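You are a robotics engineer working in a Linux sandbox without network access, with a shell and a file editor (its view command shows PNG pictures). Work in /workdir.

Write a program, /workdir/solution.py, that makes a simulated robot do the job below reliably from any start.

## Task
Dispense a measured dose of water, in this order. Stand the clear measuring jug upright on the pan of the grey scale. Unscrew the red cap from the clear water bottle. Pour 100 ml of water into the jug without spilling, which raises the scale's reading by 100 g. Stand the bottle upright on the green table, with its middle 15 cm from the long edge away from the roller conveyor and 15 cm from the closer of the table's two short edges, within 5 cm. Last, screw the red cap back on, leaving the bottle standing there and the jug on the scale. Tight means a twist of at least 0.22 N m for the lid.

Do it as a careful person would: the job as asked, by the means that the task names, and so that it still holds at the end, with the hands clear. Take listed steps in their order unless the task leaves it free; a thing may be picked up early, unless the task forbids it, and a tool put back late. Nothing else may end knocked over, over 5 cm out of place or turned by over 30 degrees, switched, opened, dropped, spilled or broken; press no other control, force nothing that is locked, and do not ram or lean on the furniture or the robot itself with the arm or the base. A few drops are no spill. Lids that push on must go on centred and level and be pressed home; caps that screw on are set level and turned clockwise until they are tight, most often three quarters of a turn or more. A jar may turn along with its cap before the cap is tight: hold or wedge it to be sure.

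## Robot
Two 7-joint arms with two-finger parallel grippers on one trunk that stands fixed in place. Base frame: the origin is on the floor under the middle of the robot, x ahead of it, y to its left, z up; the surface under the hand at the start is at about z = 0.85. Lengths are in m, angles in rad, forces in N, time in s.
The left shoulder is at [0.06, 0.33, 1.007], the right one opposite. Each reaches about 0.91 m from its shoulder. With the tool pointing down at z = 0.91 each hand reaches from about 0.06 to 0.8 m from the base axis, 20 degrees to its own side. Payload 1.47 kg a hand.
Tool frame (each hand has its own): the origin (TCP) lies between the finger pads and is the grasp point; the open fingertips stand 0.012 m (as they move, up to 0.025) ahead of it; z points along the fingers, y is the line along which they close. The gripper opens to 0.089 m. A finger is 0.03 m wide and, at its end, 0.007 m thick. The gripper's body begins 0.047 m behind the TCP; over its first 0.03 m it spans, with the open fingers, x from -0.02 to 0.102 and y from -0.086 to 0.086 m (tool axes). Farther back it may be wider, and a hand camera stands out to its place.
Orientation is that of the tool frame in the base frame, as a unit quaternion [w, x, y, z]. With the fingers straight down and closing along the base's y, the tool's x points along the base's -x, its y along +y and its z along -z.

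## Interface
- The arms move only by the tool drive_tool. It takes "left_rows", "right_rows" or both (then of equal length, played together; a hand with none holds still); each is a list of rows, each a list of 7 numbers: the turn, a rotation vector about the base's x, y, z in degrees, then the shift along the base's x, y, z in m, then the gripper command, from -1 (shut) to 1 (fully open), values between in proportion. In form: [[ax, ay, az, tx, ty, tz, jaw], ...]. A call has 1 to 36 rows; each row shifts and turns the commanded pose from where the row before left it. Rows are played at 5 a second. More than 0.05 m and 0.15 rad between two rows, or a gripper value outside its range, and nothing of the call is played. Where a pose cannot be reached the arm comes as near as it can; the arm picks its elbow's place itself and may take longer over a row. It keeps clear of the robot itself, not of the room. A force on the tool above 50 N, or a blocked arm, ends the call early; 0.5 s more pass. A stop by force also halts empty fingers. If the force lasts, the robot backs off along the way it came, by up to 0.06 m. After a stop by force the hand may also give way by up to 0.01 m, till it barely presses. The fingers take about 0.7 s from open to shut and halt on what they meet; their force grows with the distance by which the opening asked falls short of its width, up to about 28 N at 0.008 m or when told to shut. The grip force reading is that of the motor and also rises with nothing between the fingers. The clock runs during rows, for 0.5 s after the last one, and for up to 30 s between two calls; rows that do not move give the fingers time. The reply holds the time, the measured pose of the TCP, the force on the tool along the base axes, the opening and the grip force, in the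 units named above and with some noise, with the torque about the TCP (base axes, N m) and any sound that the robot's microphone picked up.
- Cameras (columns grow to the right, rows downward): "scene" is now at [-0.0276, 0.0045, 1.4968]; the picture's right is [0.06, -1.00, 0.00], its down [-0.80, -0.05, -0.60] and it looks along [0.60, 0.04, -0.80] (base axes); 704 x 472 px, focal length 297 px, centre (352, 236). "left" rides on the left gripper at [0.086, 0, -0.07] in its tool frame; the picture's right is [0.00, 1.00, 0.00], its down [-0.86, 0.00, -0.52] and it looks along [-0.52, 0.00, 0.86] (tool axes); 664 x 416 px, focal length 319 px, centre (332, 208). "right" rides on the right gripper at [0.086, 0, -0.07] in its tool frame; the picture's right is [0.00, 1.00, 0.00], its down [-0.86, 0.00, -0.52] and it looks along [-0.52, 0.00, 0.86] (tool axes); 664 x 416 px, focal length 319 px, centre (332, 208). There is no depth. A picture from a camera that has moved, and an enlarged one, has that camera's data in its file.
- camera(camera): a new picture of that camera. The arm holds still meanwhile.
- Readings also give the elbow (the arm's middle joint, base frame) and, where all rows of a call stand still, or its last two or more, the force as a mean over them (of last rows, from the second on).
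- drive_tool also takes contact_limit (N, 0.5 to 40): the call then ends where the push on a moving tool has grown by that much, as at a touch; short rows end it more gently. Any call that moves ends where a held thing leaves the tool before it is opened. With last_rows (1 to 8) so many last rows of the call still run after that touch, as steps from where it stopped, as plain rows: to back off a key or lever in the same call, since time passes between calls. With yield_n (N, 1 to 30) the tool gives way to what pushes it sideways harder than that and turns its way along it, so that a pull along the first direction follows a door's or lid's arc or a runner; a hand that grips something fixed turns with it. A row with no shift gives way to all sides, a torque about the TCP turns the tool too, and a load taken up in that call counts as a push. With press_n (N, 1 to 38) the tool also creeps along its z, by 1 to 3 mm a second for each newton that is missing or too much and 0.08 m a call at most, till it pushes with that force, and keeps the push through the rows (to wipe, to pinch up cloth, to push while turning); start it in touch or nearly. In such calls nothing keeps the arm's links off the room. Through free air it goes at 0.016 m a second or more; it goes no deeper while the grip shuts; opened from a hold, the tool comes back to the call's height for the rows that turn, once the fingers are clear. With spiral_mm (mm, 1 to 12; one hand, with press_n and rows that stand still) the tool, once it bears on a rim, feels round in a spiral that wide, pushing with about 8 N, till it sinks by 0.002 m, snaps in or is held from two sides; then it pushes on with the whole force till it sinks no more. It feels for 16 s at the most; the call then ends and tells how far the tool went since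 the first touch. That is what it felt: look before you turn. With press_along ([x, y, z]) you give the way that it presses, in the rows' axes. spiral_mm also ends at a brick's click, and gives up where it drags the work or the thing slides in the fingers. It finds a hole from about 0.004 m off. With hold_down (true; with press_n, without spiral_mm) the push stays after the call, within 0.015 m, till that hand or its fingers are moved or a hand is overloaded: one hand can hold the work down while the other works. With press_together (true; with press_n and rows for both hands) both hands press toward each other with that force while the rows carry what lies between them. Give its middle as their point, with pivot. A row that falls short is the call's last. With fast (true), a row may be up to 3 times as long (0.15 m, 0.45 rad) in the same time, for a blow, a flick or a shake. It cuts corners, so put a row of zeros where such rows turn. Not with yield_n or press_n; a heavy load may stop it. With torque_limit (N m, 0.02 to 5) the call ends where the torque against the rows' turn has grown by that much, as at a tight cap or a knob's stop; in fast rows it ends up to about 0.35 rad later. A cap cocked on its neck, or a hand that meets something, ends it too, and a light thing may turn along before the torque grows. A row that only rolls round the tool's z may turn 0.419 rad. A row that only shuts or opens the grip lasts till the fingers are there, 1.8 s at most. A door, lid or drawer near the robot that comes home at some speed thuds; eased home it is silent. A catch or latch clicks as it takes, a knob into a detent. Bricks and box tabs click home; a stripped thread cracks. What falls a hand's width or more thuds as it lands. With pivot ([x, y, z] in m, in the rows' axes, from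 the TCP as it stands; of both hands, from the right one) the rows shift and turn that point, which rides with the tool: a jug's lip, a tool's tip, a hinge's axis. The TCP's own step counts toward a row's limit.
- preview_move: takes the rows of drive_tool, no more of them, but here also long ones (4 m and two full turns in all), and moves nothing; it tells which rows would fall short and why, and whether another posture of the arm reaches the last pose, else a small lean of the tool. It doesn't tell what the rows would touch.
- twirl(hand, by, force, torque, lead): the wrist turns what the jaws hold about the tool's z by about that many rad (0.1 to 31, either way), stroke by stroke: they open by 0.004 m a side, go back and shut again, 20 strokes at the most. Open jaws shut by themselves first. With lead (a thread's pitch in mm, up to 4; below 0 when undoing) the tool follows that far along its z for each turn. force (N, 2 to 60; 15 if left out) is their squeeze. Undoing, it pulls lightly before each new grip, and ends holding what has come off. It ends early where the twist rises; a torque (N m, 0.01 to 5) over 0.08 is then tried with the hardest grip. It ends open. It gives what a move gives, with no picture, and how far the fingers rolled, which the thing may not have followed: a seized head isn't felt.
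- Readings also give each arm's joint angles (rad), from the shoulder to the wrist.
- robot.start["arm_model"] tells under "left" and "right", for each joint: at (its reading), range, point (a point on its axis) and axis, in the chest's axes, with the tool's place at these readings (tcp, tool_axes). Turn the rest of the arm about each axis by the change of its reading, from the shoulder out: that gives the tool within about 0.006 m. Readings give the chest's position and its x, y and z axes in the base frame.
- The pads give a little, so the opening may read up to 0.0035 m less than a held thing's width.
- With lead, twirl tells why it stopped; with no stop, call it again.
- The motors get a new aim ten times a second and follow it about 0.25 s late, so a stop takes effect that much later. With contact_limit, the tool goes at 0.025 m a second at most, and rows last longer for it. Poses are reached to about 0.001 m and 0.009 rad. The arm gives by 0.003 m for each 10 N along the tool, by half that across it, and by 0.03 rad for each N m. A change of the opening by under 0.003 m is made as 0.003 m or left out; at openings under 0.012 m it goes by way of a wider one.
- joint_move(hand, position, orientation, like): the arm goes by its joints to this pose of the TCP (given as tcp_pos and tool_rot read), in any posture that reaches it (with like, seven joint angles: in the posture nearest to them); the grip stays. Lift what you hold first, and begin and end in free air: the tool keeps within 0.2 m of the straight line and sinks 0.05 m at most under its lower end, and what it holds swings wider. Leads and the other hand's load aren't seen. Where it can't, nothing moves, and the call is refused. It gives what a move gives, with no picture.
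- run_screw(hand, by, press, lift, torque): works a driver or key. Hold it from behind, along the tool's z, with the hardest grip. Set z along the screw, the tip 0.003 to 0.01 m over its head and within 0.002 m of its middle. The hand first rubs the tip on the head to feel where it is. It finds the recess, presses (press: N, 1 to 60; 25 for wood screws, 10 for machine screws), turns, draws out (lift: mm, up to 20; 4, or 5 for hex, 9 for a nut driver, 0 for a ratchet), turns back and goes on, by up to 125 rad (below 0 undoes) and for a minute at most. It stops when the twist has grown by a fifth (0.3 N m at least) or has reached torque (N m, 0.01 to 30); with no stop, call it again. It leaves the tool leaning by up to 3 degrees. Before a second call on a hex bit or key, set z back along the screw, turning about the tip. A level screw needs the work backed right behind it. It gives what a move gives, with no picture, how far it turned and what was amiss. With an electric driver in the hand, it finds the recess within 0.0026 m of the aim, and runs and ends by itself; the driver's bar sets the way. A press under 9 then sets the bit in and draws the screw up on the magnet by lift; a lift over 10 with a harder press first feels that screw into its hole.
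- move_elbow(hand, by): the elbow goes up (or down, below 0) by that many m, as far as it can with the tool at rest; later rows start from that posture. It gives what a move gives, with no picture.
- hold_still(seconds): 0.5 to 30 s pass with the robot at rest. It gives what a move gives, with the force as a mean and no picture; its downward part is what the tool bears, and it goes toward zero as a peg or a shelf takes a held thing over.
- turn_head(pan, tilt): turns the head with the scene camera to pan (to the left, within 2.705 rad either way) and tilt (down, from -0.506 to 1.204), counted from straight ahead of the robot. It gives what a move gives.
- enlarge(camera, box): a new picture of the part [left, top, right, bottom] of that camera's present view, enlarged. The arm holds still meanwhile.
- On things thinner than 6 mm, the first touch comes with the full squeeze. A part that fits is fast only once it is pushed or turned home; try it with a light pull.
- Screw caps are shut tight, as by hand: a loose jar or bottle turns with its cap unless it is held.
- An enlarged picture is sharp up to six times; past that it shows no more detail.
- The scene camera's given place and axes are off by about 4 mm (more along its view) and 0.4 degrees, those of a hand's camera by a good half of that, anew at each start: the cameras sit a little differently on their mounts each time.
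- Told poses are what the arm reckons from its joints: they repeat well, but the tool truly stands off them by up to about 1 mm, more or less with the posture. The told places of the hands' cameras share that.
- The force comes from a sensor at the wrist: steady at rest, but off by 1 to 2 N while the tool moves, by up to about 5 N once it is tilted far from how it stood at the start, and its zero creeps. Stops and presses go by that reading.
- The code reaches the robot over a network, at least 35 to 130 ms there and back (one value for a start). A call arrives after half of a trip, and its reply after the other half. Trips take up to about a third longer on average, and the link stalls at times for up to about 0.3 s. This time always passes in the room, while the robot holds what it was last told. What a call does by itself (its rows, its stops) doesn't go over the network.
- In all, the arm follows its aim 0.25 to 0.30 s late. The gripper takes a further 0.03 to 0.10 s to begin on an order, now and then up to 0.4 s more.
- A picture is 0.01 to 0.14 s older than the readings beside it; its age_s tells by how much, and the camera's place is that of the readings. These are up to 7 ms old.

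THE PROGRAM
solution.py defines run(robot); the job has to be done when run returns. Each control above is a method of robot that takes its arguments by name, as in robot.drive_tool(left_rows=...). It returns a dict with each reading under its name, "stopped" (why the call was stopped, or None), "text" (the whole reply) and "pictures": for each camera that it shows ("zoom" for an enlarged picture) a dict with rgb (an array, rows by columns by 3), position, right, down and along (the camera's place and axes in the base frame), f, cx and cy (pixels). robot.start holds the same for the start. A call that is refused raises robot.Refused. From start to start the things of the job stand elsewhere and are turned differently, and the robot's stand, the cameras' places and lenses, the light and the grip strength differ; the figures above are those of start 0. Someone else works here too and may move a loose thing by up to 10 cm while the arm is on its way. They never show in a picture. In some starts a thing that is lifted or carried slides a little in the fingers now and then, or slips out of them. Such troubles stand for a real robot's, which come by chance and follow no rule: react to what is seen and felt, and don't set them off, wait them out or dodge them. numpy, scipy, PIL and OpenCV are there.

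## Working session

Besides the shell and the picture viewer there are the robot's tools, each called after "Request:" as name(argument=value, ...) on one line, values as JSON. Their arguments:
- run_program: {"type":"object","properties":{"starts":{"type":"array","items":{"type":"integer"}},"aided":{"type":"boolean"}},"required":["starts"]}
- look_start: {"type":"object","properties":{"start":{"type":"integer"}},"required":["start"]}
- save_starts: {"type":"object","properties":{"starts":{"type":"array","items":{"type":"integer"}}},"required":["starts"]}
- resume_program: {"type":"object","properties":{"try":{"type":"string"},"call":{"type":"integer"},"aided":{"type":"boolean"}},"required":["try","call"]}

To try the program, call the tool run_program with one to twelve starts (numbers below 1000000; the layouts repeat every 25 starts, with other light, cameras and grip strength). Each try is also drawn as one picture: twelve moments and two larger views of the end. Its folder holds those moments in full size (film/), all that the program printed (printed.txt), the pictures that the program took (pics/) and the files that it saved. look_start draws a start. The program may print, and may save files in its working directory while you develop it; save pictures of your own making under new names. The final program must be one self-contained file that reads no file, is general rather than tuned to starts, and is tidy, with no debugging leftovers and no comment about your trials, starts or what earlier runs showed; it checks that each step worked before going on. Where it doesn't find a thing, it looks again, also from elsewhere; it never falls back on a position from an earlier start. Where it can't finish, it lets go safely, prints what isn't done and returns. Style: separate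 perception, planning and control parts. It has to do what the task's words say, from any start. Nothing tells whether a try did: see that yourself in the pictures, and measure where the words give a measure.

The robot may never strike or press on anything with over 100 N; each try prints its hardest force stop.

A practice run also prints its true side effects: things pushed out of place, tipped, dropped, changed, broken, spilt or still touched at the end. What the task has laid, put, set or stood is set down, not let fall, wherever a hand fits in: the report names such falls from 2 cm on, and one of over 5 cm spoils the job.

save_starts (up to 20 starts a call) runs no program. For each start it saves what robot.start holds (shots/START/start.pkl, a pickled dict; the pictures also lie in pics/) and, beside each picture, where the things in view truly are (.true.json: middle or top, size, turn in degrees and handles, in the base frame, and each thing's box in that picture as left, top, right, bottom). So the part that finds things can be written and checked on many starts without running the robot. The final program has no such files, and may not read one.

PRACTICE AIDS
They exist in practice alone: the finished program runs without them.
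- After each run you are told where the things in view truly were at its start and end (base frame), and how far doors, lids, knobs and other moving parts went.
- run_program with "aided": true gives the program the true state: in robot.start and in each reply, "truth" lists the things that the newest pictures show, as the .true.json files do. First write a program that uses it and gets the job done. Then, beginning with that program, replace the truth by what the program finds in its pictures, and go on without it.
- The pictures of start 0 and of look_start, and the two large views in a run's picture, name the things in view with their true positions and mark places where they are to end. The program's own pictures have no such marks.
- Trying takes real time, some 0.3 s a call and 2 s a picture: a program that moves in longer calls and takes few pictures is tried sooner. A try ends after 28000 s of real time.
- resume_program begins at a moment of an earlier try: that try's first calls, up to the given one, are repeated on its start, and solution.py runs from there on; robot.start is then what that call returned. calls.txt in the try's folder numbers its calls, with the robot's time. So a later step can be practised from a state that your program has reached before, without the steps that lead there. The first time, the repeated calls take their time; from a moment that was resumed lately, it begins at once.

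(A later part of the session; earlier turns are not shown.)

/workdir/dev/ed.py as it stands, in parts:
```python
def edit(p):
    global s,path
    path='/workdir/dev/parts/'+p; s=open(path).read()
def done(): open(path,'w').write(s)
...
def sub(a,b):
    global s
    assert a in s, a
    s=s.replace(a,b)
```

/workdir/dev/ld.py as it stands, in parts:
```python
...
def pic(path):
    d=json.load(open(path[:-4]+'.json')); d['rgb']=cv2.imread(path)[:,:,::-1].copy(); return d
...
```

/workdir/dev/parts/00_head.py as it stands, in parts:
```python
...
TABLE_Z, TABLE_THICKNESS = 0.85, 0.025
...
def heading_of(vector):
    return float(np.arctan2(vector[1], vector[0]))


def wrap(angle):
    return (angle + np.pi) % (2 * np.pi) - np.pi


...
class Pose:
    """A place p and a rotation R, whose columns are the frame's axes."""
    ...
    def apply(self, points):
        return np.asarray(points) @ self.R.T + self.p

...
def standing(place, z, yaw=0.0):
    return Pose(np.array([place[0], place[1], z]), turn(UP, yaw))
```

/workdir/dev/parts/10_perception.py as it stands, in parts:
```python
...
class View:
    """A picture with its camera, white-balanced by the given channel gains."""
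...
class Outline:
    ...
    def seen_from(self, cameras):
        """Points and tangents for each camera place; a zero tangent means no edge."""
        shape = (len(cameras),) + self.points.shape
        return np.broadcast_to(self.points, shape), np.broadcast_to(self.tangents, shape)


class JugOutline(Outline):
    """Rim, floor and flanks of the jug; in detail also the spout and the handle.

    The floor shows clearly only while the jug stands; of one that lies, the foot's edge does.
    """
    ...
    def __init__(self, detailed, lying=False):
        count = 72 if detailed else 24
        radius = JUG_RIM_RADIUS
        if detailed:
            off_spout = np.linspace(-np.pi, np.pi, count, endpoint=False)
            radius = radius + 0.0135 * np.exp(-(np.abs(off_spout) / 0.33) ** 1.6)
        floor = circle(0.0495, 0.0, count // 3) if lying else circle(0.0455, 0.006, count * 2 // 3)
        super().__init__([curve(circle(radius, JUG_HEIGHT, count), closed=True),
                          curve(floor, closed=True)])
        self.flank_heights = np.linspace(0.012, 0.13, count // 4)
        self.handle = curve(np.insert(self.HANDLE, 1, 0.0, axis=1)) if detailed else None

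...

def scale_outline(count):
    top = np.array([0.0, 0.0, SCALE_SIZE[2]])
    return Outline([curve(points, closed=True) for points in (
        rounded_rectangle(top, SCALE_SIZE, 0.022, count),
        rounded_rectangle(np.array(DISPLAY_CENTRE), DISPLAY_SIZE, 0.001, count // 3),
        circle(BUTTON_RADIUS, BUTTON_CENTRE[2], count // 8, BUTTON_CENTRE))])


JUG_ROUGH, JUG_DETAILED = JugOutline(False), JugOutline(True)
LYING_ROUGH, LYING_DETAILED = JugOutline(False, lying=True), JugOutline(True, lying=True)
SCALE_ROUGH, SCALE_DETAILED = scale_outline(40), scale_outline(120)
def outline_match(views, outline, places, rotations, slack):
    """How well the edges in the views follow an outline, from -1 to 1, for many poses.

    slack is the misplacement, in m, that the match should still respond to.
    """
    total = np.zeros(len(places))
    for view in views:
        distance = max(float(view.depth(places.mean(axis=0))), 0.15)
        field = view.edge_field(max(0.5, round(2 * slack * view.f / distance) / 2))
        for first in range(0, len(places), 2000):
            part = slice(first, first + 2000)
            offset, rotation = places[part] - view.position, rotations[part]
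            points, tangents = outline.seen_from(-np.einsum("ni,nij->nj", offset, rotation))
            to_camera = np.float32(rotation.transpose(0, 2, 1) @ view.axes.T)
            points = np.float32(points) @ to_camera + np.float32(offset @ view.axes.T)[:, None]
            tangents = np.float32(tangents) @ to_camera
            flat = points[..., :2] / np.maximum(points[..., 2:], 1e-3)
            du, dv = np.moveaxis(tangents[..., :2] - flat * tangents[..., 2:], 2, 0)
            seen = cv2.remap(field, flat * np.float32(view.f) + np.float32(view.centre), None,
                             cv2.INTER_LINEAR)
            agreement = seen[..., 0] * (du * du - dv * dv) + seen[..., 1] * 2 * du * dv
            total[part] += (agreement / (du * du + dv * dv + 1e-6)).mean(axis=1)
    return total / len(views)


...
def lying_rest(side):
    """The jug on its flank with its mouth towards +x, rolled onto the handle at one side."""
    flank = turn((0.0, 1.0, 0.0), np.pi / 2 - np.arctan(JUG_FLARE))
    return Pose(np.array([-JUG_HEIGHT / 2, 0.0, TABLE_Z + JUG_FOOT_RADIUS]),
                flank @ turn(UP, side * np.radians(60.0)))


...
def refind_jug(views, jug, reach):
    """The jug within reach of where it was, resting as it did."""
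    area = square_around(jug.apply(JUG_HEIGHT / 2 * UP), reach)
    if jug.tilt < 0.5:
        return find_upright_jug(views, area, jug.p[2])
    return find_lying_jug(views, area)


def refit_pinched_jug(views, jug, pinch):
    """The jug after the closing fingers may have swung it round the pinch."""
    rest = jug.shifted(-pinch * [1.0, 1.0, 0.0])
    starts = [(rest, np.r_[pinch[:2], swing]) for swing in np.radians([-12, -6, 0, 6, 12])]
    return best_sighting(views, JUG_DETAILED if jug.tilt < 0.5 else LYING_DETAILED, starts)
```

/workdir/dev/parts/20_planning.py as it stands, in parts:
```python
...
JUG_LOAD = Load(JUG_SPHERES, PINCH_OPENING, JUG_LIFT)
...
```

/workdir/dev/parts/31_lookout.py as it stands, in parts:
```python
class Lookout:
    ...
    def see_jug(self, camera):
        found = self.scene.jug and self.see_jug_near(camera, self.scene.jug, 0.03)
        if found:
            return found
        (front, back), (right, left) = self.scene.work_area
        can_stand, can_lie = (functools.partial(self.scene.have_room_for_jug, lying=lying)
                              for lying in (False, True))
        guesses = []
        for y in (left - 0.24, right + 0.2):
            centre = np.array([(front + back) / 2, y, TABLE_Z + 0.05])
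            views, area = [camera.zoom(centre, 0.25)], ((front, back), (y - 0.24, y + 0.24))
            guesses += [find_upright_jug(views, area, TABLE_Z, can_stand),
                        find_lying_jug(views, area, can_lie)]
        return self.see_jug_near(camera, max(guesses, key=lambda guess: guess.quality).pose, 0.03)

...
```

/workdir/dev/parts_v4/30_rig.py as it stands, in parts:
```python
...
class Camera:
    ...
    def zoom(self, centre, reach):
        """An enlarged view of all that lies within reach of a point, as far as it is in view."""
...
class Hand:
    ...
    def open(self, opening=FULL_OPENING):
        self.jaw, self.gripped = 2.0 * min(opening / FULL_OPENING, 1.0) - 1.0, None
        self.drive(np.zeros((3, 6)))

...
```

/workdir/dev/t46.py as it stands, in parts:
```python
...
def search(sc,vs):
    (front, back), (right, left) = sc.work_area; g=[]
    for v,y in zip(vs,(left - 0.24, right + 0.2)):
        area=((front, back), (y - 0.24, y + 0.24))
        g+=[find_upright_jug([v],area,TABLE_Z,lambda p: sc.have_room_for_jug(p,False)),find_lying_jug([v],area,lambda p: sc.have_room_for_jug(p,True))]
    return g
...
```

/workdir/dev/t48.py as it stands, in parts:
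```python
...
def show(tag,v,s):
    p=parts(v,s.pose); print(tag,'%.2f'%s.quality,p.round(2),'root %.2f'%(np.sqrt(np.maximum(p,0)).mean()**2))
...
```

```bash
cd /workdir; python - <<'E'
exec(open('/workdir/dev/ed.py').read())
edit('10_perception.py')
sub('''        return np.broadcast_to(self.points, shape), np.broadcast_to(self.tangents, shape)

''','''        return np.broadcast_to(self.points, shape), np.broadcast_to(self.tangents, shape)

    def support(self, agreement):
        """One figure for each row of how well the points agree with the edges."""
        return agreement.mean(axis=1)

''')
sub('''def scale_outline(count):''','''class LyingJugOutline(JugOutline):
    """Straight edges of other things can pass for some of it, so all its parts have to show."""

    def __init__(self):
        super().__init__(detailed=True, lying=True)

    def support(self, agreement):
        ends = len(self.points) + len(self.flank_heights) * np.arange(3)
        parts = np.split(agreement, [self.rim_count, *ends], axis=1)
        return np.mean([np.sqrt(part.mean(axis=1).clip(0.01)) for part in parts], axis=0) ** 2


def scale_outline(count):''')
sub("        count = 72 if detailed else 24\n","        count = self.rim_count = 72 if detailed else 24\n")
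sub("JugOutline(False, lying=True), JugOutline(True, lying=True)","JugOutline(False, lying=True), LyingJugOutline()")
sub("total[part] += (agreement / (du * du + dv * dv + 1e-6)).mean(axis=1)","total[part] += outline.support(agreement / (du * du + dv * dv + 1e-6))")
done()
edit('31_lookout.py')
sub('''            centre = np.array([(front + back) / 2, y, TABLE_Z + 0.05])
            views, area = [camera.zoom(centre, 0.25)], ((front, back), (y - 0.24, y + 0.24))
''','''            views = [camera.zoom(np.array([front + 0.23, y, TABLE_Z + 0.05]), 0.27)]
            area = (front, back), (y - 0.24, y + 0.24)
''')
done()
E
cat > dev/t49.py <<'E'
exec(open('/workdir/dev/ld.py').read())
import re
OLD=JugOutline(True,lying=True); NEW=LYING_DETAILED
num=lambda s: np.array([float(x) for x in re.findall(r'-?\d+\.?\d*',s)])
for d in sorted(glob.glob('/workdir/runs/03[156]*')):
    lines=open(d+'/log.txt').read().split('\n')
    hp=sorted(f for f in glob.glob(d+'/pics/*_left.png')+glob.glob(d+'/pics/*_right.png') if '/000_' not in f)
    calls=[(i,l) for i,l in enumerate(lines) if re.match(r'\d+ t=None camera camera=(left|right)',l)]
    if len(calls)!=len(hp): print(d,len(calls),len(hp)); continue
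    for (i,l),f in zip(calls,hp):
        nxt=lines[i+1] if 'find_lying' in lines[i+1] else lines[i+2] if 'refit_pinched' in lines[i+2] and 'tilt 86' in lines[i+2] else None
        if not nxt: continue
        p=num(re.search(r'P\(\[(.*?)\]',nxt)[1]); z=num(re.search(r' z\[(.*?)\]',nxt)[1]); yaw=np.radians(float(re.search(r'yaw (\S+)',nxt)[1]))
        h=heading_of(z); side=min((1,-1),key=lambda s:abs(wrap(h+lying_rest(s).yaw-yaw)))
        pose=Pose(p,(standing((0,0),0,h)@lying_rest(side)).R); v=[View(pic(f))]
        out=[]
        for o in (OLD,NEW):
            LYING_DETAILED=o
            if 'refit' in nxt:
                n=int(os.path.basename(f)[:3]); s=refit_pinched_jug(v+[View(pic(d+f'/pics/{n+1:03d}_zoom.png'))],pose,pose.apply([0,0,0.14]))
            else: s=refind_jug(v,pose,0.03)
            out.append('%.2f %.3f'%(s.quality,np.linalg.norm(s.pose.apply(JUG_LOAD.middle)-pose.apply(JUG_LOAD.middle))))
        print(d[-12:],'refit' if 'refit' in nxt else 'stand',round(np.degrees(h)),' | '.join(out),flush=True)
E
(OMP_NUM_THREADS=1 python dev/t46.py l > /tmp/t46l.txt 2>&1 &); OMP_NUM_THREADS=1 python dev/t49.py; sleep 20; cat /tmp/t46l.txt
```

```text
031_start153 stand -135 0.51 0.002 | 0.55 0.003
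031_start153 refit -133 0.24 0.001 | 0.21 0.008
031_start228 stand -135 0.52 0.001 | 0.54 0.001
031_start228 refit -132 0.23 0.009 | 0.23 0.010
031_start278 stand -135 0.52 0.001 | 0.55 0.002
031_start278 refit -134 0.26 0.002 | 0.25 0.002
031_start303 stand -136 0.47 0.002 | 0.51 0.003
031_start303 refit -132 0.23 0.001 | 0.21 0.014
031_start328 stand -133 0.57 0.001 | 0.59 0.001
031_start328 refit -133 0.27 0.000 | 0.27 0.000
031_start353 stand -134 0.41 0.004 | 0.45 0.004
031_start353 refit -139 0.21 0.001 | 0.21 0.007
/035_start10 stand -139 0.53 0.000 | 0.51 0.003
/035_start10 refit -138 0.28 0.005 | 0.26 0.005
/035_start14 stand 107 0.49 0.001 | 0.43 0.002
/035_start14 refit 108 0.38 0.001 | 0.43 0.001
/036_start12 stand 96 0.54 0.001 | 0.58 0.002
/036_start12 refit 95 0.40 0.000 | 0.47 0.000
/036_start12 stand 146 0.45 0.002 | 0.37 0.003
/036_start12 refit 149 0.18 0.002 | 0.19 0.008
/036_start14 stand 172 0.49 0.002 | 0.54 0.002
/036_start14 refit 174 0.16 0.011 | 0.15 0.011
/036_start14 stand 138 0.39 0.001 | 0.34 0.001
/036_start14 refit 136 0.17 0.001 | 0.21 0.023
/036_start14 stand 174 0.35 0.001 | 0.31 0.002
/036_start14 refit 174 0.19 0.002 | 0.21 0.019
/036_start14 stand -114 0.39 0.001 | 0.40 0.001
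/036_start14 refit -114 0.23 0.002 | 0.23 0.002
/036_start14 stand -80 0.52 0.004 | 0.55 0.004
/036_start14 refit -76 0.36 0.000 | 0.41 0.001
/036_start14 stand -99 0.46 0.002 | 0.49 0.008
/036_start14 refit -99 0.29 0.007 | 0.28 0.007
/036_start14 stand -117 0.46 0.002 | 0.46 0.005
/036_start14 refit -115 0.29 0.000 | 0.24 0.001
/036_start23 stand -121 0.45 0.000 | 0.46 0.003
/036_start23 refit -117 0.30 0.001 | 0.30 0.001
/036_start23 stand -143 0.49 0.002 | 0.53 0.003
/036_start23 refit -146 0.27 0.000 | 0.27 0.004
/036_start23 stand -121 0.43 0.001 | 0.45 0.002
/036_start23 refit -123 0.25 0.002 | 0.24 0.003
/036_start23 stand -97 0.52 0.002 | 0.53 0.005
/036_start23 refit -94 0.38 0.002 | 0.40 0.002
/036_start23 stand -121 0.49 0.000 | 0.49 0.003
/036_start23 refit -119 0.31 0.001 | 0.29 0.001
/036_start23 stand -143 0.51 0.003 | 0.58 0.004
/036_start23 refit -142 0.24 0.002 | 0.28 0.003
/036_start23 stand -104 0.39 0.003 | 0.39 0.004
/036_start23 refit -104 0.32 0.001 | 0.30 0.001
s/036_start6 stand 56 0.47 0.001 | 0.35 0.001
s/036_start6 refit 56 0.43 0.000 | 0.46 0.001
s/036_start6 stand 92 0.30 0.027 | 0.29 0.000
s/036_start6 refit 104 0.31 0.001 | 0.30 0.001
s/036_start6 stand 142 0.45 0.002 | 0.37 0.002
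s/036_start6 refit 140 0.36 0.003 | 0.38 0.001
036_start12:0 95 [0.25, 0.64, 0.26, 0.26] err 0.004 0.06 near 0.70 0.004 0.05 9s
036_start12:1 148 [0.25, 0.69, 0.26, 0.27] err 0.007 0.06 near 0.74 0.006 0.05 8s
036_start14:0 173 [0.22, 0.61, 0.3, 0.61] err 0.002 0.06 near 0.66 0.003 0.05 8s
036_start14:1 137 [0.23, 0.61, 0.3, 0.6] err 0.002 0.06 near 0.62 0.002 0.06 8s
036_start14:2 174 [0.19, 0.62, 0.31, 0.27] err 0.003 0.05 near 0.63 0.003 0.05 7s
036_start14:3 -116 [0.2, 0.52, 0.3, 0.52] err 0.004 2.15 near 0.57 0.002 0.06 7s
036_start14:4 -77 [0.23, 0.58, 0.31, 0.26] err 0.002 0.05 near 0.60 0.003 0.05 7s
036_start14:5 -99 [0.19, 0.44, 0.31, 0.44] err 0.001 2.15 near 0.49 0.001 0.05 8s
036_start14:6 -116 [0.22, 0.65, 0.3, 0.65] err 0.003 0.05 near 0.66 0.002 0.05 7s
036_start23:0 -118 [0.24, 0.68, 0.34, 0.34] err 0.003 0.05 near 0.73 0.003 0.05 7s
036_start23:1 -145 [0.23, 0.66, 0.34, 0.31] err 0.003 0.05 near 0.71 0.002 0.05 8s
036_start23:2 -123 [0.26, 0.68, 0.34, 0.34] err 0.002 0.06 near 0.73 0.003 0.05 6s
036_start23:3 -94 [0.23, 0.66, 0.34, 0.32] err 0.003 0.05 near 0.70 0.003 0.05 6s
036_start23:4 -120 [0.23, 0.66, 0.34, 0.3] err 0.003 0.05 near 0.70 0.003 0.05 6s
036_start23:5 -144 [0.24, 0.67, 0.34, 0.31] err 0.002 0.05 near 0.71 0.002 0.05 6s
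036_start23:6 -106 [0.23, 0.56, 0.34, 0.41] err 0.006 2.15 near 0.70 0.005 0.05 5s
```

```bash
cd /workdir; ls; ls dev; wc -l dev/parts/*; cat dev/build.sh
```

```text
__pycache__
dev
pics
runs
shots
solution.py
start0
armlib.py
build.sh
capl.sh
devlog.py
e1.py
e2.py
e3.py
e4.py
e5.py
e6.py
ed.py
explib.py
hook_knock.py
hook_lay.py
hooks.py
inhand.py
kin.py
layouts.py
ld.py
lg.sh
lyingdata.py
mont.py
parts
parts_v1
parts_v2
parts_v3
parts_v4
pour.py
resume.py
slides.py
t1.py
t10.py
t11.py
t12.py
t13.py
t2.py
t20.py
t21.py
t22.py
t3.py
t30.py
t31.py
t32.py
t33.py
t34.py
t35.py
t36.py
t37.py
t38.py
t4.py
t40.py
t41.py
t42.py
t43.py
t44.py
t45.py
t46.py
t47.py
t48.py
t49.py
t5.py
t6.py
t7.py
t8.py
t9.py
vis.py
x1.py
x2.py
x3.py
x4.py
x5.py
x6.py
  132 dev/parts/00_head.py
  374 dev/parts/10_perception.py
  162 dev/parts/11_red.py
   73 dev/parts/12_display.py
  622 dev/parts/20_planning.py
   35 dev/parts/21_doser.py
  237 dev/parts/30_rig.py
   95 dev/parts/31_lookout.py
  478 dev/parts/32_steps.py
 2208 total
#!/bin/bash
# build.sh [dev]
cd /workdir; cat dev/parts/*.py > solution.py; [ "$1" = dev ] && cat dev/devlog.py >> solution.py
python -m py_compile solution.py && wc -l solution.py
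```

```bash
cd /workdir; cat dev/parts/00_head.py dev/parts/10_perception.py
```

```text
"""Dispense 100 ml of water from a screw-cap bottle into a jug on a scale.

The left hand stands the jug on the scale, then holds the bottle from the side and
pours.  The right hand turns the cap from above, and its camera reads the scale.

The file has three parts: perception (pictures to poses and readings), planning
(poses to grasps and paths) and control (the robot and the steps of the job).
Lengths are in m and angles in rad, in the robot's base frame.
"""
import copy
import functools
import itertools
from dataclasses import dataclass

import cv2
import numpy as np
from scipy.optimize import least_squares
from scipy.spatial.transform import Rotation

# The job.
DOSE_G = 100.0
GOAL_INSET = 0.15               # of the bottle's middle from the two table edges
CAP_TORQUE = 0.36               # N m, with a margin over the 0.22 that counts as tight

# Shapes of the things.  Heights count from each thing's own foot.
TABLE_Z, TABLE_THICKNESS = 0.85, 0.025
WORK_DEPTH, WORK_WIDTH = 0.55, 0.80     # of the part of the table that the job uses
# Boxes to keep out of, from the table's corner: its back, the machine, the loose tubes.
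EQUIPMENT_ZONES = [((0.55, 0.0, 0.0), (1.0, 2.0, 0.25)), ((0.455, 0.52, 0.0), (1.0, 2.0, 0.16))]
CLUTTER_ZONE = ((0.0, 0.66, 0.0), (1.0, 2.0, 0.04))
SCALE_SIZE = (0.22, 0.17, 0.018)    # the scale's x points to the end with the display
PAN_CENTRE = (-0.018, 0.0, 0.018)
DISPLAY_CENTRE, DISPLAY_SIZE = (0.087, 0.005, 0.018), (0.024, 0.060)
BUTTON_CENTRE, BUTTON_RADIUS = (0.086, 0.056, 0.020), 0.009
JUG_HEIGHT, JUG_FOOT_RADIUS, JUG_RIM_RADIUS = 0.145, 0.0485, 0.0585
JUG_FLARE = (JUG_RIM_RADIUS - JUG_FOOT_RADIUS) / JUG_HEIGHT
HANDLE_REACH = 0.0965           # the jug's x points to its handle, away from the spout
BOTTLE_HEIGHT, BOTTLE_RADIUS, MOUTH_RADIUS = 0.243, 0.038, 0.0135
BOTTLE_MASS_G = 40.0
BOTTLE_PROFILE = np.array([(0.0, 0.038), (0.165, 0.038), (0.212, 0.018),
                           (0.222, 0.018), (0.223, 0.0135), (0.243, 0.0135)])
CAP_RADIUS, CAP_LENGTH = 0.0175, 0.022
CAP_SEAT = 0.224                # the height of the shut cap's lower edge on the bottle
CAP_REST = 0.004                # how much higher it rests before it is turned
CAP_PROFILE = np.array([(0.0, 0.0176), (0.0207, 0.0169), (0.0216, 0.0165), (0.022, 0.0156)])
BAND_PROFILE = np.array([(0.2185, 0.0174), (0.2225, 0.0174)])      # it stays on the neck

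UP = np.array([0.0, 0.0, 1.0])


class JobError(Exception):
    """A step cannot be finished."""


class Setback(Exception):
    """Something went otherwise than planned; the step has to look and try again."""


def unit(vector):
    return vector / np.linalg.norm(vector, axis=-1, keepdims=True)


def heading_vector(angle):
    return np.array([np.cos(angle), np.sin(angle), 0.0])


def heading_of(vector):
    return float(np.arctan2(vector[1], vector[0]))


def wrap(angle):
    return (angle + np.pi) % (2 * np.pi) - np.pi


def flat_distance(a, b):
    return float(np.hypot(a[0] - b[0], a[1] - b[1]))


def turn(axis, angle):
    """The rotation matrix about a unit axis."""
    x, y, z = axis
    cross = np.array([[0.0, -z, y], [z, 0.0, -x], [-y, x, 0.0]])
    return np.eye(3) + np.sin(angle) * cross + (1.0 - np.cos(angle)) * cross @ cross


def rotation_vector(matrix):
    return Rotation.from_matrix(matrix).as_rotvec()


@dataclass
class Pose:
    """A place p and a rotation R, whose columns are the frame's axes."""
    p: np.ndarray
    R: np.ndarray

    def __matmul__(self, other):
        return Pose(self.p + self.R @ other.p, self.R @ other.R)

    def apply(self, points):
        return np.asarray(points) @ self.R.T + self.p

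    def inverse(self):
        return Pose(-self.R.T @ self.p, self.R.T)

    def shifted(self, shift):
        return Pose(self.p + shift, self.R)

    def turned(self, axis, angle, about):
        rotation = turn(axis, angle)
        return Pose(about + rotation @ (self.p - about), rotation @ self.R)

    def towards(self, other, share):
        twist = Rotation.from_rotvec(share * rotation_vector(other.R @ self.R.T))
        return Pose(self.p + share * (other.p - self.p), twist.as_matrix() @ self.R)

    def gap(self, other):
        """The distance and the angle to another pose."""
        return (float(np.linalg.norm(other.p - self.p)),
                float(np.linalg.norm(rotation_vector(other.R @ self.R.T))))

    @property
    def tilt(self):
        return float(np.arccos(np.clip(self.R[2, 2], -1.0, 1.0)))

    @property
    def yaw(self):
        return heading_of(self.R[:, 0])


def standing(place, z, yaw=0.0):
    return Pose(np.array([place[0], place[1], z]), turn(UP, yaw))


# ======================================================================================
# Perception
# ======================================================================================

TABLE_COLOUR = np.array([118.0, 134.0, 125.0])      # what white balance makes of it


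class View:
    """A picture with its camera, white-balanced by the given channel gains."""

    def __init__(self, picture, gains=(1.0, 1.0, 1.0)):
        self.rgb = np.asarray(picture["rgb"], np.float32) * np.float32(gains)
        self.position = np.array(picture["position"], float)
        self.axes = np.array([picture["right"], picture["down"], picture["along"]], float)
        self.f = float(picture["f"])
        self.centre = np.array([picture["cx"], picture["cy"]], float) - 0.5
        self.size = np.array(self.rgb.shape[1::-1])
        self._edge_fields = {}

    def moved(self, motion):
        """The same camera after a rigid motion, to tell where things will appear."""
        view = copy.copy(self)
        view.position, view.axes = motion.apply(self.position), self.axes @ motion.R.T
        return view

    def depth(self, points):
        return (np.asarray(points) - self.position) @ self.axes[2]

    def project(self, points):
        local = (np.asarray(points) - self.position) @ self.axes.T
        return self.centre + self.f * local[..., :2] / np.maximum(local[..., 2:], 1e-3)

    def shows(self, points, margin=0):
        pixels = self.project(points)
        return np.all((pixels >= margin) & (pixels < self.size - margin), axis=-1)

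    def ray(self, pixel):
        """The direction through a pixel, scaled to unit depth."""
        return self.axes[2] + ((np.asarray(pixel) - self.centre) / self.f) @ self.axes[:2]

    def on_level(self, pixel, z):
        ray = self.ray(pixel)
        return self.position + ray * (z - self.position[2]) / ray[..., 2:]

    def sample(self, image, points):
        """The image's values at a two-dimensional array of points; zero outside."""
        return cv2.remap(image, self.project(points).astype(np.float32), None,
                         cv2.INTER_LINEAR)

    def edge_field(self, spread):
        """Edge directions as doubled-angle vectors, alike for faint and strong edges."""
        if spread not in self._edge_fields:
            grey = cv2.GaussianBlur(np.sqrt(self.rgb.mean(axis=2) + 20.0), (0, 0), 0.8)
            gx, gy = cv2.Sobel(grey, -1, 1, 0), cv2.Sobel(grey, -1, 0, 1)
            tensor = np.dstack([gy * gy - gx * gx, -2 * gx * gy, gx * gx + gy * gy])
            tensor = cv2.GaussianBlur(tensor, (0, 0), 1.0)
            grain = np.percentile(tensor[..., 2], 30) + 1e-4
            field = tensor[..., :2] / (tensor[..., 2:] + 8.0 * grain)
            self._edge_fields[spread] = cv2.GaussianBlur(field, (0, 0), spread)
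        return self._edge_fields[spread]


def level_grid(x_range, y_range, step, z):
    x, y = np.meshgrid(np.arange(*x_range, step), np.arange(*y_range, step), indexing="ij")
    return np.dstack([x, y, np.full_like(x, z)])


def white_balance(view):
    """Channel gains that give the table in front of the robot its known colour."""
    grid = level_grid((0.35, 0.65), (-0.3, 0.4), 0.01, TABLE_Z)
    colours = view.sample(view.rgb, grid)[view.shows(grid, 2)]
    if len(colours) < 100:
        return np.ones(3)
    gains = TABLE_COLOUR / np.maximum(np.median(colours, axis=0), 1.0)
    return gains / gains.mean()


def climb(score, start, steps, halvings=4):
    """Pattern search for a maximum; score takes one row of parameters per candidate."""
    best, steps = np.array(start, float), np.array(steps, float)
    moves = np.array(list(itertools.product((0, -1, 1), repeat=len(best))))
    moves = moves[np.abs(moves).sum(axis=1) <= 3]
    for _ in range(60):
        values = score(best + moves * steps)
        choice = int(np.argmax(values))
        best += moves[choice] * steps
        if choice == 0:
            steps, halvings = steps / 2, halvings - 1
            if halvings < 0:
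                break
    return best, float(values[choice])


# ---- The table -----------------------------------------------------------------------

def find_table(view):
    """The frame at the table's near right corner: x into the table, y along its front."""
    grid = level_grid((0.1, 0.75), (-0.8, 0.6), 0.003, TABLE_Z)
    colours = cv2.GaussianBlur(view.sample(view.rgb, grid), (0, 0), 1.0)
    green = (2 * colours[..., 1] - colours[..., 0] - colours[..., 2]) / (colours.sum(2) + 1)
    mask = ((green > 0.02) & (green < 0.15) & (colours[..., 1] > 50)).astype(np.uint8)
    mask = cv2.morphologyEx(mask, cv2.MORPH_OPEN, np.ones((7, 7), np.uint8))
    count, labels, stats, _ = cv2.connectedComponentsWithStats(mask)
    if count < 2 or stats[1:, cv2.CC_STAT_AREA].max() < 0.15 / 0.003 ** 2:
        return None
    top = labels == 1 + np.argmax(stats[1:, cv2.CC_STAT_AREA])
    soft = cv2.GaussianBlur(top.astype(np.float32), (0, 0), 2.0)
    front = np.c_[np.zeros(50), np.linspace(0.01, 0.7, 50)]
    end = np.c_[np.linspace(0.01, 0.38, 50), np.zeros(50)]
    inward = np.repeat([(0.006, 0.0), (0.0, 0.006)], 50, axis=0)

    def contrasts(corners):
        """For each row of x, y and yaw, how well the front and the end follow the border."""
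        cos, sin = np.cos(corners[:, 2:]), np.sin(corners[:, 2:])
        total = 0.0
        for side in (1, -1):
            x, y = (np.r_[front, end] + side * inward).T
            cells = np.dstack([corners[:, 1:2] + sin * x + cos * y - grid[0, 0, 1],
                               corners[:, 0:1] + cos * x - sin * y - grid[0, 0, 0]]) / 0.003
            total = total + side * cv2.remap(soft, np.float32(cells), None, cv2.INTER_LINEAR)
        return total.reshape(-1, 2, 50).mean(axis=2)

    first_cells = [np.median(top.argmax(axis)[top.any(axis)]) for axis in (0, 1)]
    guess = grid[0, 0, :2] + 0.003 * np.array(first_cells)
    corner, _ = climb(lambda rows: contrasts(rows).sum(axis=1), [*guess, 0.0], [0.008, 0.008, 0.02])
    if contrasts(corner[None]).min() < 0.3:
        return None
    # The front face is green too, so the border seen there is that face's lower edge.
    corner[0] += TABLE_THICKNESS * (corner[0] - view.position[0]) / (view.position[2] - TABLE_Z)
    return standing(corner, TABLE_Z, corner[2])


# ---- Outlines: the jug and the scale -------------------------------------------------

def curve(points, closed=False):
    """Points of a curve with its tangents."""
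    points = np.asarray(points, float)
    if closed:
        return points, unit(np.roll(points, -1, axis=0) - np.roll(points, 1, axis=0))
    return points, unit(np.gradient(points, axis=0))


def circle(radius, z, count, centre=(0.0, 0.0)):
    angles = np.linspace(0.0, 2 * np.pi, count, endpoint=False)
    return np.c_[centre[0] + radius * np.cos(angles), centre[1] + radius * np.sin(angles),
                 np.full(count, z)]


def rounded_rectangle(centre, size, corner, count):
    half = np.array(size[:2]) / 2 - corner
    arc = np.linspace(0.0, np.pi / 2, 8)
    path = np.concatenate([
        half * signs + corner * np.c_[np.cos(arc + k * np.pi / 2), np.sin(arc + k * np.pi / 2)]
        for k, signs in enumerate([(1, 1), (-1, 1), (-1, -1), (1, -1), (1, 1)])])[:33]
    length = np.r_[0.0, np.cumsum(np.linalg.norm(np.diff(path, axis=0), axis=1))]
    at = np.linspace(0.0, length[-1], count, endpoint=False)
    return centre + np.c_[np.interp(at, length, path[:, 0]), np.interp(at, length, path[:, 1]),
                          np.zeros(count)]


class Outline:
    """Fixed curves of a thing, in its own frame."""

    def __init__(self, curves):
        self.points = np.concatenate([points for points, _ in curves])
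        self.tangents = np.concatenate([tangents for _, tangents in curves])

    def seen_from(self, cameras):
        """Points and tangents for each camera place; a zero tangent means no edge."""
        shape = (len(cameras),) + self.points.shape
        return np.broadcast_to(self.points, shape), np.broadcast_to(self.tangents, shape)

    def support(self, agreement):
        """One figure for each row of how well the points agree with the edges."""
        return agreement.mean(axis=1)


class JugOutline(Outline):
    """Rim, floor and flanks of the jug; in detail also the spout and the handle.

    The floor shows clearly only while the jug stands; of one that lies, the foot's edge does.
    """

    HANDLE = np.array([(0.064, 0.131), (0.072, 0.131), (0.080, 0.130), (0.088, 0.127),
                       (0.094, 0.120)] + [(HANDLE_REACH, z) for z in
                                          np.linspace(0.111, 0.042, 11)])
    HANDLE_WIDTH, HANDLE_THICKNESS = 0.022, 0.009

    def __init__(self, detailed, lying=False):
        count = self.rim_count = 72 if detailed else 24
        radius = JUG_RIM_RADIUS
        if detailed:
            off_spout = np.linspace(-np.pi, np.pi, count, endpoint=False)
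            radius = radius + 0.0135 * np.exp(-(np.abs(off_spout) / 0.33) ** 1.6)
        floor = circle(0.0495, 0.0, count // 3) if lying else circle(0.0455, 0.006, count * 2 // 3)
        super().__init__([curve(circle(radius, JUG_HEIGHT, count), closed=True),
                          curve(floor, closed=True)])
        self.flank_heights = np.linspace(0.012, 0.13, count // 4)
        self.handle = curve(np.insert(self.HANDLE, 1, 0.0, axis=1)) if detailed else None

    def seen_from(self, cameras):
        parts = [super().seen_from(cameras)] + [self._flank(cameras, side) for side in (1, -1)]
        if self.handle:
            parts += [self._handle_edge(cameras, side) for side in (1, -1)]
        return tuple(np.concatenate(arrays, axis=1) for arrays in zip(*parts))

    def _flank(self, cameras, side):
        ratio = ((JUG_FOOT_RADIUS + JUG_FLARE * cameras[:, 2])
                 / np.hypot(cameras[:, 0], cameras[:, 1]))
        angle = np.arctan2(cameras[:, 1], cameras[:, 0]) + side * np.arccos(np.clip(ratio, -1, 1))
        outward = np.c_[np.cos(angle), np.sin(angle), np.zeros_like(angle)][:, None]
        slope = UP + JUG_FLARE * outward
        points = JUG_FOOT_RADIUS * outward + self.flank_heights[:, None] * slope
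        return points, np.broadcast_to(slope * (np.abs(ratio) < 1)[:, None, None], points.shape)

    def _handle_edge(self, cameras, side):
        middle, along = self.handle
        wide = np.array([0.0, self.HANDLE_WIDTH / 2, 0.0])
        thick = np.cross(along, [0.0, self.HANDLE_THICKNESS / 2, 0.0])
        across = np.cross(along, cameras[:, None] - middle)
        a, b = (across @ wide)[..., None], (across * thick).sum(axis=2, keepdims=True)
        points = middle + side * (a * wide + b * thick) / (np.hypot(a, b) + 1e-12)
        return points, np.broadcast_to(along, points.shape)


class LyingJugOutline(JugOutline):
    """Straight edges of other things can pass for some of it, so all its parts have to show."""

    def __init__(self):
        super().__init__(detailed=True, lying=True)

    def support(self, agreement):
        ends = len(self.points) + len(self.flank_heights) * np.arange(3)
        parts = np.split(agreement, [self.rim_count, *ends], axis=1)
        return np.mean([np.sqrt(part.mean(axis=1).clip(0.01)) for part in parts], axis=0) ** 2


def scale_outline(count):
    top = np.array([0.0, 0.0, SCALE_SIZE[2]])
    return Outline([curve(points, closed=True) for points in (
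        rounded_rectangle(top, SCALE_SIZE, 0.022, count),
        rounded_rectangle(np.array(DISPLAY_CENTRE), DISPLAY_SIZE, 0.001, count // 3),
        circle(BUTTON_RADIUS, BUTTON_CENTRE[2], count // 8, BUTTON_CENTRE))])


JUG_ROUGH, JUG_DETAILED = JugOutline(False), JugOutline(True)
LYING_ROUGH, LYING_DETAILED = JugOutline(False, lying=True), LyingJugOutline()
SCALE_ROUGH, SCALE_DETAILED = scale_outline(40), scale_outline(120)


def outline_match(views, outline, places, rotations, slack):
    """How well the edges in the views follow an outline, from -1 to 1, for many poses.

    slack is the misplacement, in m, that the match should still respond to.
    """
    total = np.zeros(len(places))
    for view in views:
        distance = max(float(view.depth(places.mean(axis=0))), 0.15)
        field = view.edge_field(max(0.5, round(2 * slack * view.f / distance) / 2))
        for first in range(0, len(places), 2000):
            part = slice(first, first + 2000)
            offset, rotation = places[part] - view.position, rotations[part]
            points, tangents = outline.seen_from(-np.einsum("ni,nij->nj", offset, rotation))
            to_camera = np.float32(rotation.transpose(0, 2, 1) @ view.axes.T)
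            points = np.float32(points) @ to_camera + np.float32(offset @ view.axes.T)[:, None]
            tangents = np.float32(tangents) @ to_camera
            flat = points[..., :2] / np.maximum(points[..., 2:], 1e-3)
            du, dv = np.moveaxis(tangents[..., :2] - flat * tangents[..., 2:], 2, 0)
            seen = cv2.remap(field, flat * np.float32(view.f) + np.float32(view.centre), None,
                             cv2.INTER_LINEAR)
            agreement = seen[..., 0] * (du * du - dv * dv) + seen[..., 1] * 2 * du * dv
            total[part] += outline.support(agreement / (du * du + dv * dv + 1e-6))
    return total / len(views)


def rest_poses(rest, rows):
    """Poses of a thing that rests as given, shifted and turned by rows of x, y, yaw."""
    rotations = Rotation.from_rotvec(rows[:, 2:3] * UP).as_matrix()
    return rotations @ rest.p + rows * [1.0, 1.0, 0.0], rotations @ rest.R


def fit_resting(views, outline, rest, start, slacks):
    """Refine x, y and yaw with ever less slack; gives them and their match."""
    for slack in slacks:
        start, quality = climb(
            lambda rows: outline_match(views, outline, *rest_poses(rest, rows), slack),
            start, [slack, slack, slack / 0.06], halvings=2)
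    return start, quality


def anywhere(places):
    return np.ones(len(places), bool)


def rough_places(views, outline, rest, area, step, yaws, count, is_free=anywhere):
    """The best few rows of x, y, yaw for an outline at the free places of an area."""
    places = level_grid(*area, step, TABLE_Z).reshape(-1, 3)
    places = places[is_free(places)]
    rows = np.c_[np.repeat(places[:, :2], len(yaws), axis=0), np.tile(yaws, len(places))]
    values = outline_match(views, outline, *rest_poses(rest, rows), step / 2)
    fits = []
    while len(fits) < 8 * count and values.max() > -1.0:
        row = rows[np.argmax(values)]
        fits.append(fit_resting(views, outline, rest, row, (0.002,)))
        values[(np.hypot(*(rows - row)[:, :2].T) < 2.5 * step)
               & (np.abs(wrap(rows[:, 2] - row[2])) < 0.4)] = -1.0
    return [row for row, _ in sorted(fits, key=lambda fit: -fit[1])[:count]]


@dataclass
class Sighting:
    pose: Pose
    quality: float


def best_sighting(views, outline, starts):
    """Fit an outline from each pair of a resting pose and x, y, yaw; keep the best."""
    fits = [(rest, *fit_resting(views, outline, rest, row, (0.003,))) for rest, row in starts]
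    fits = [(rest, *fit_resting(views, outline, rest, row, (0.0015, 0.0007)))
            for rest, row, _ in sorted(fits, key=lambda fit: -fit[2])[:3]]
    rest, row, quality = max(fits, key=lambda fit: fit[2])
    return Sighting(standing(row, 0.0, row[2]) @ rest, quality)


def square_around(place, half):
    return (place[0] - half, place[0] + half), (place[1] - half, place[1] + half)


def find_scale(views, area):
    rest = standing((0.0, 0.0), TABLE_Z)
    yaws = np.radians(np.arange(0, 360, 7.5))
    rows = rough_places(views, SCALE_ROUGH, rest, area, 0.008, yaws, 8)
    return best_sighting(views, SCALE_DETAILED, [(rest, row) for row in rows])


def find_upright_jug(views, area, z, is_free=anywhere):
    rest = standing((0.0, 0.0), z)
    yaws = np.radians(np.arange(0, 360, 6.0))
    starts = []
    for row in rough_places(views, JUG_ROUGH, rest, area, 0.004, [0.0], 5, is_free):
        rows = np.c_[np.tile(row[:2], (len(yaws), 1)), yaws]
        values = outline_match(views, JUG_DETAILED, *rest_poses(rest, rows), 0.0015)
        starts.append((rest, rows[np.argmax(values)]))
    return best_sighting(views, JUG_DETAILED, starts)


def lying_rest(side):
    """The jug on its flank with its mouth towards +x, rolled onto the handle at one side."""
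    flank = turn((0.0, 1.0, 0.0), np.pi / 2 - np.arctan(JUG_FLARE))
    return Pose(np.array([-JUG_HEIGHT / 2, 0.0, TABLE_Z + JUG_FOOT_RADIUS]),
                flank @ turn(UP, side * np.radians(60.0)))


def find_lying_jug(views, area, is_free=anywhere):
    yaws = np.radians(np.arange(0, 360, 7.5))
    rows = rough_places(views, LYING_ROUGH, lying_rest(1), area, 0.008, yaws, 10, is_free)
    return best_sighting(views, LYING_DETAILED,
                         [(lying_rest(side), row) for row in rows for side in (1, -1)])


def refind_jug(views, jug, reach):
    """The jug within reach of where it was, resting as it did."""
    area = square_around(jug.apply(JUG_HEIGHT / 2 * UP), reach)
    if jug.tilt < 0.5:
        return find_upright_jug(views, area, jug.p[2])
    return find_lying_jug(views, area)


def refit_pinched_jug(views, jug, pinch):
    """The jug after the closing fingers may have swung it round the pinch."""
    rest = jug.shifted(-pinch * [1.0, 1.0, 0.0])
    starts = [(rest, np.r_[pinch[:2], swing]) for swing in np.radians([-12, -6, 0, 6, 12])]
    return best_sighting(views, JUG_DETAILED if jug.tilt < 0.5 else LYING_DETAILED, starts)
```

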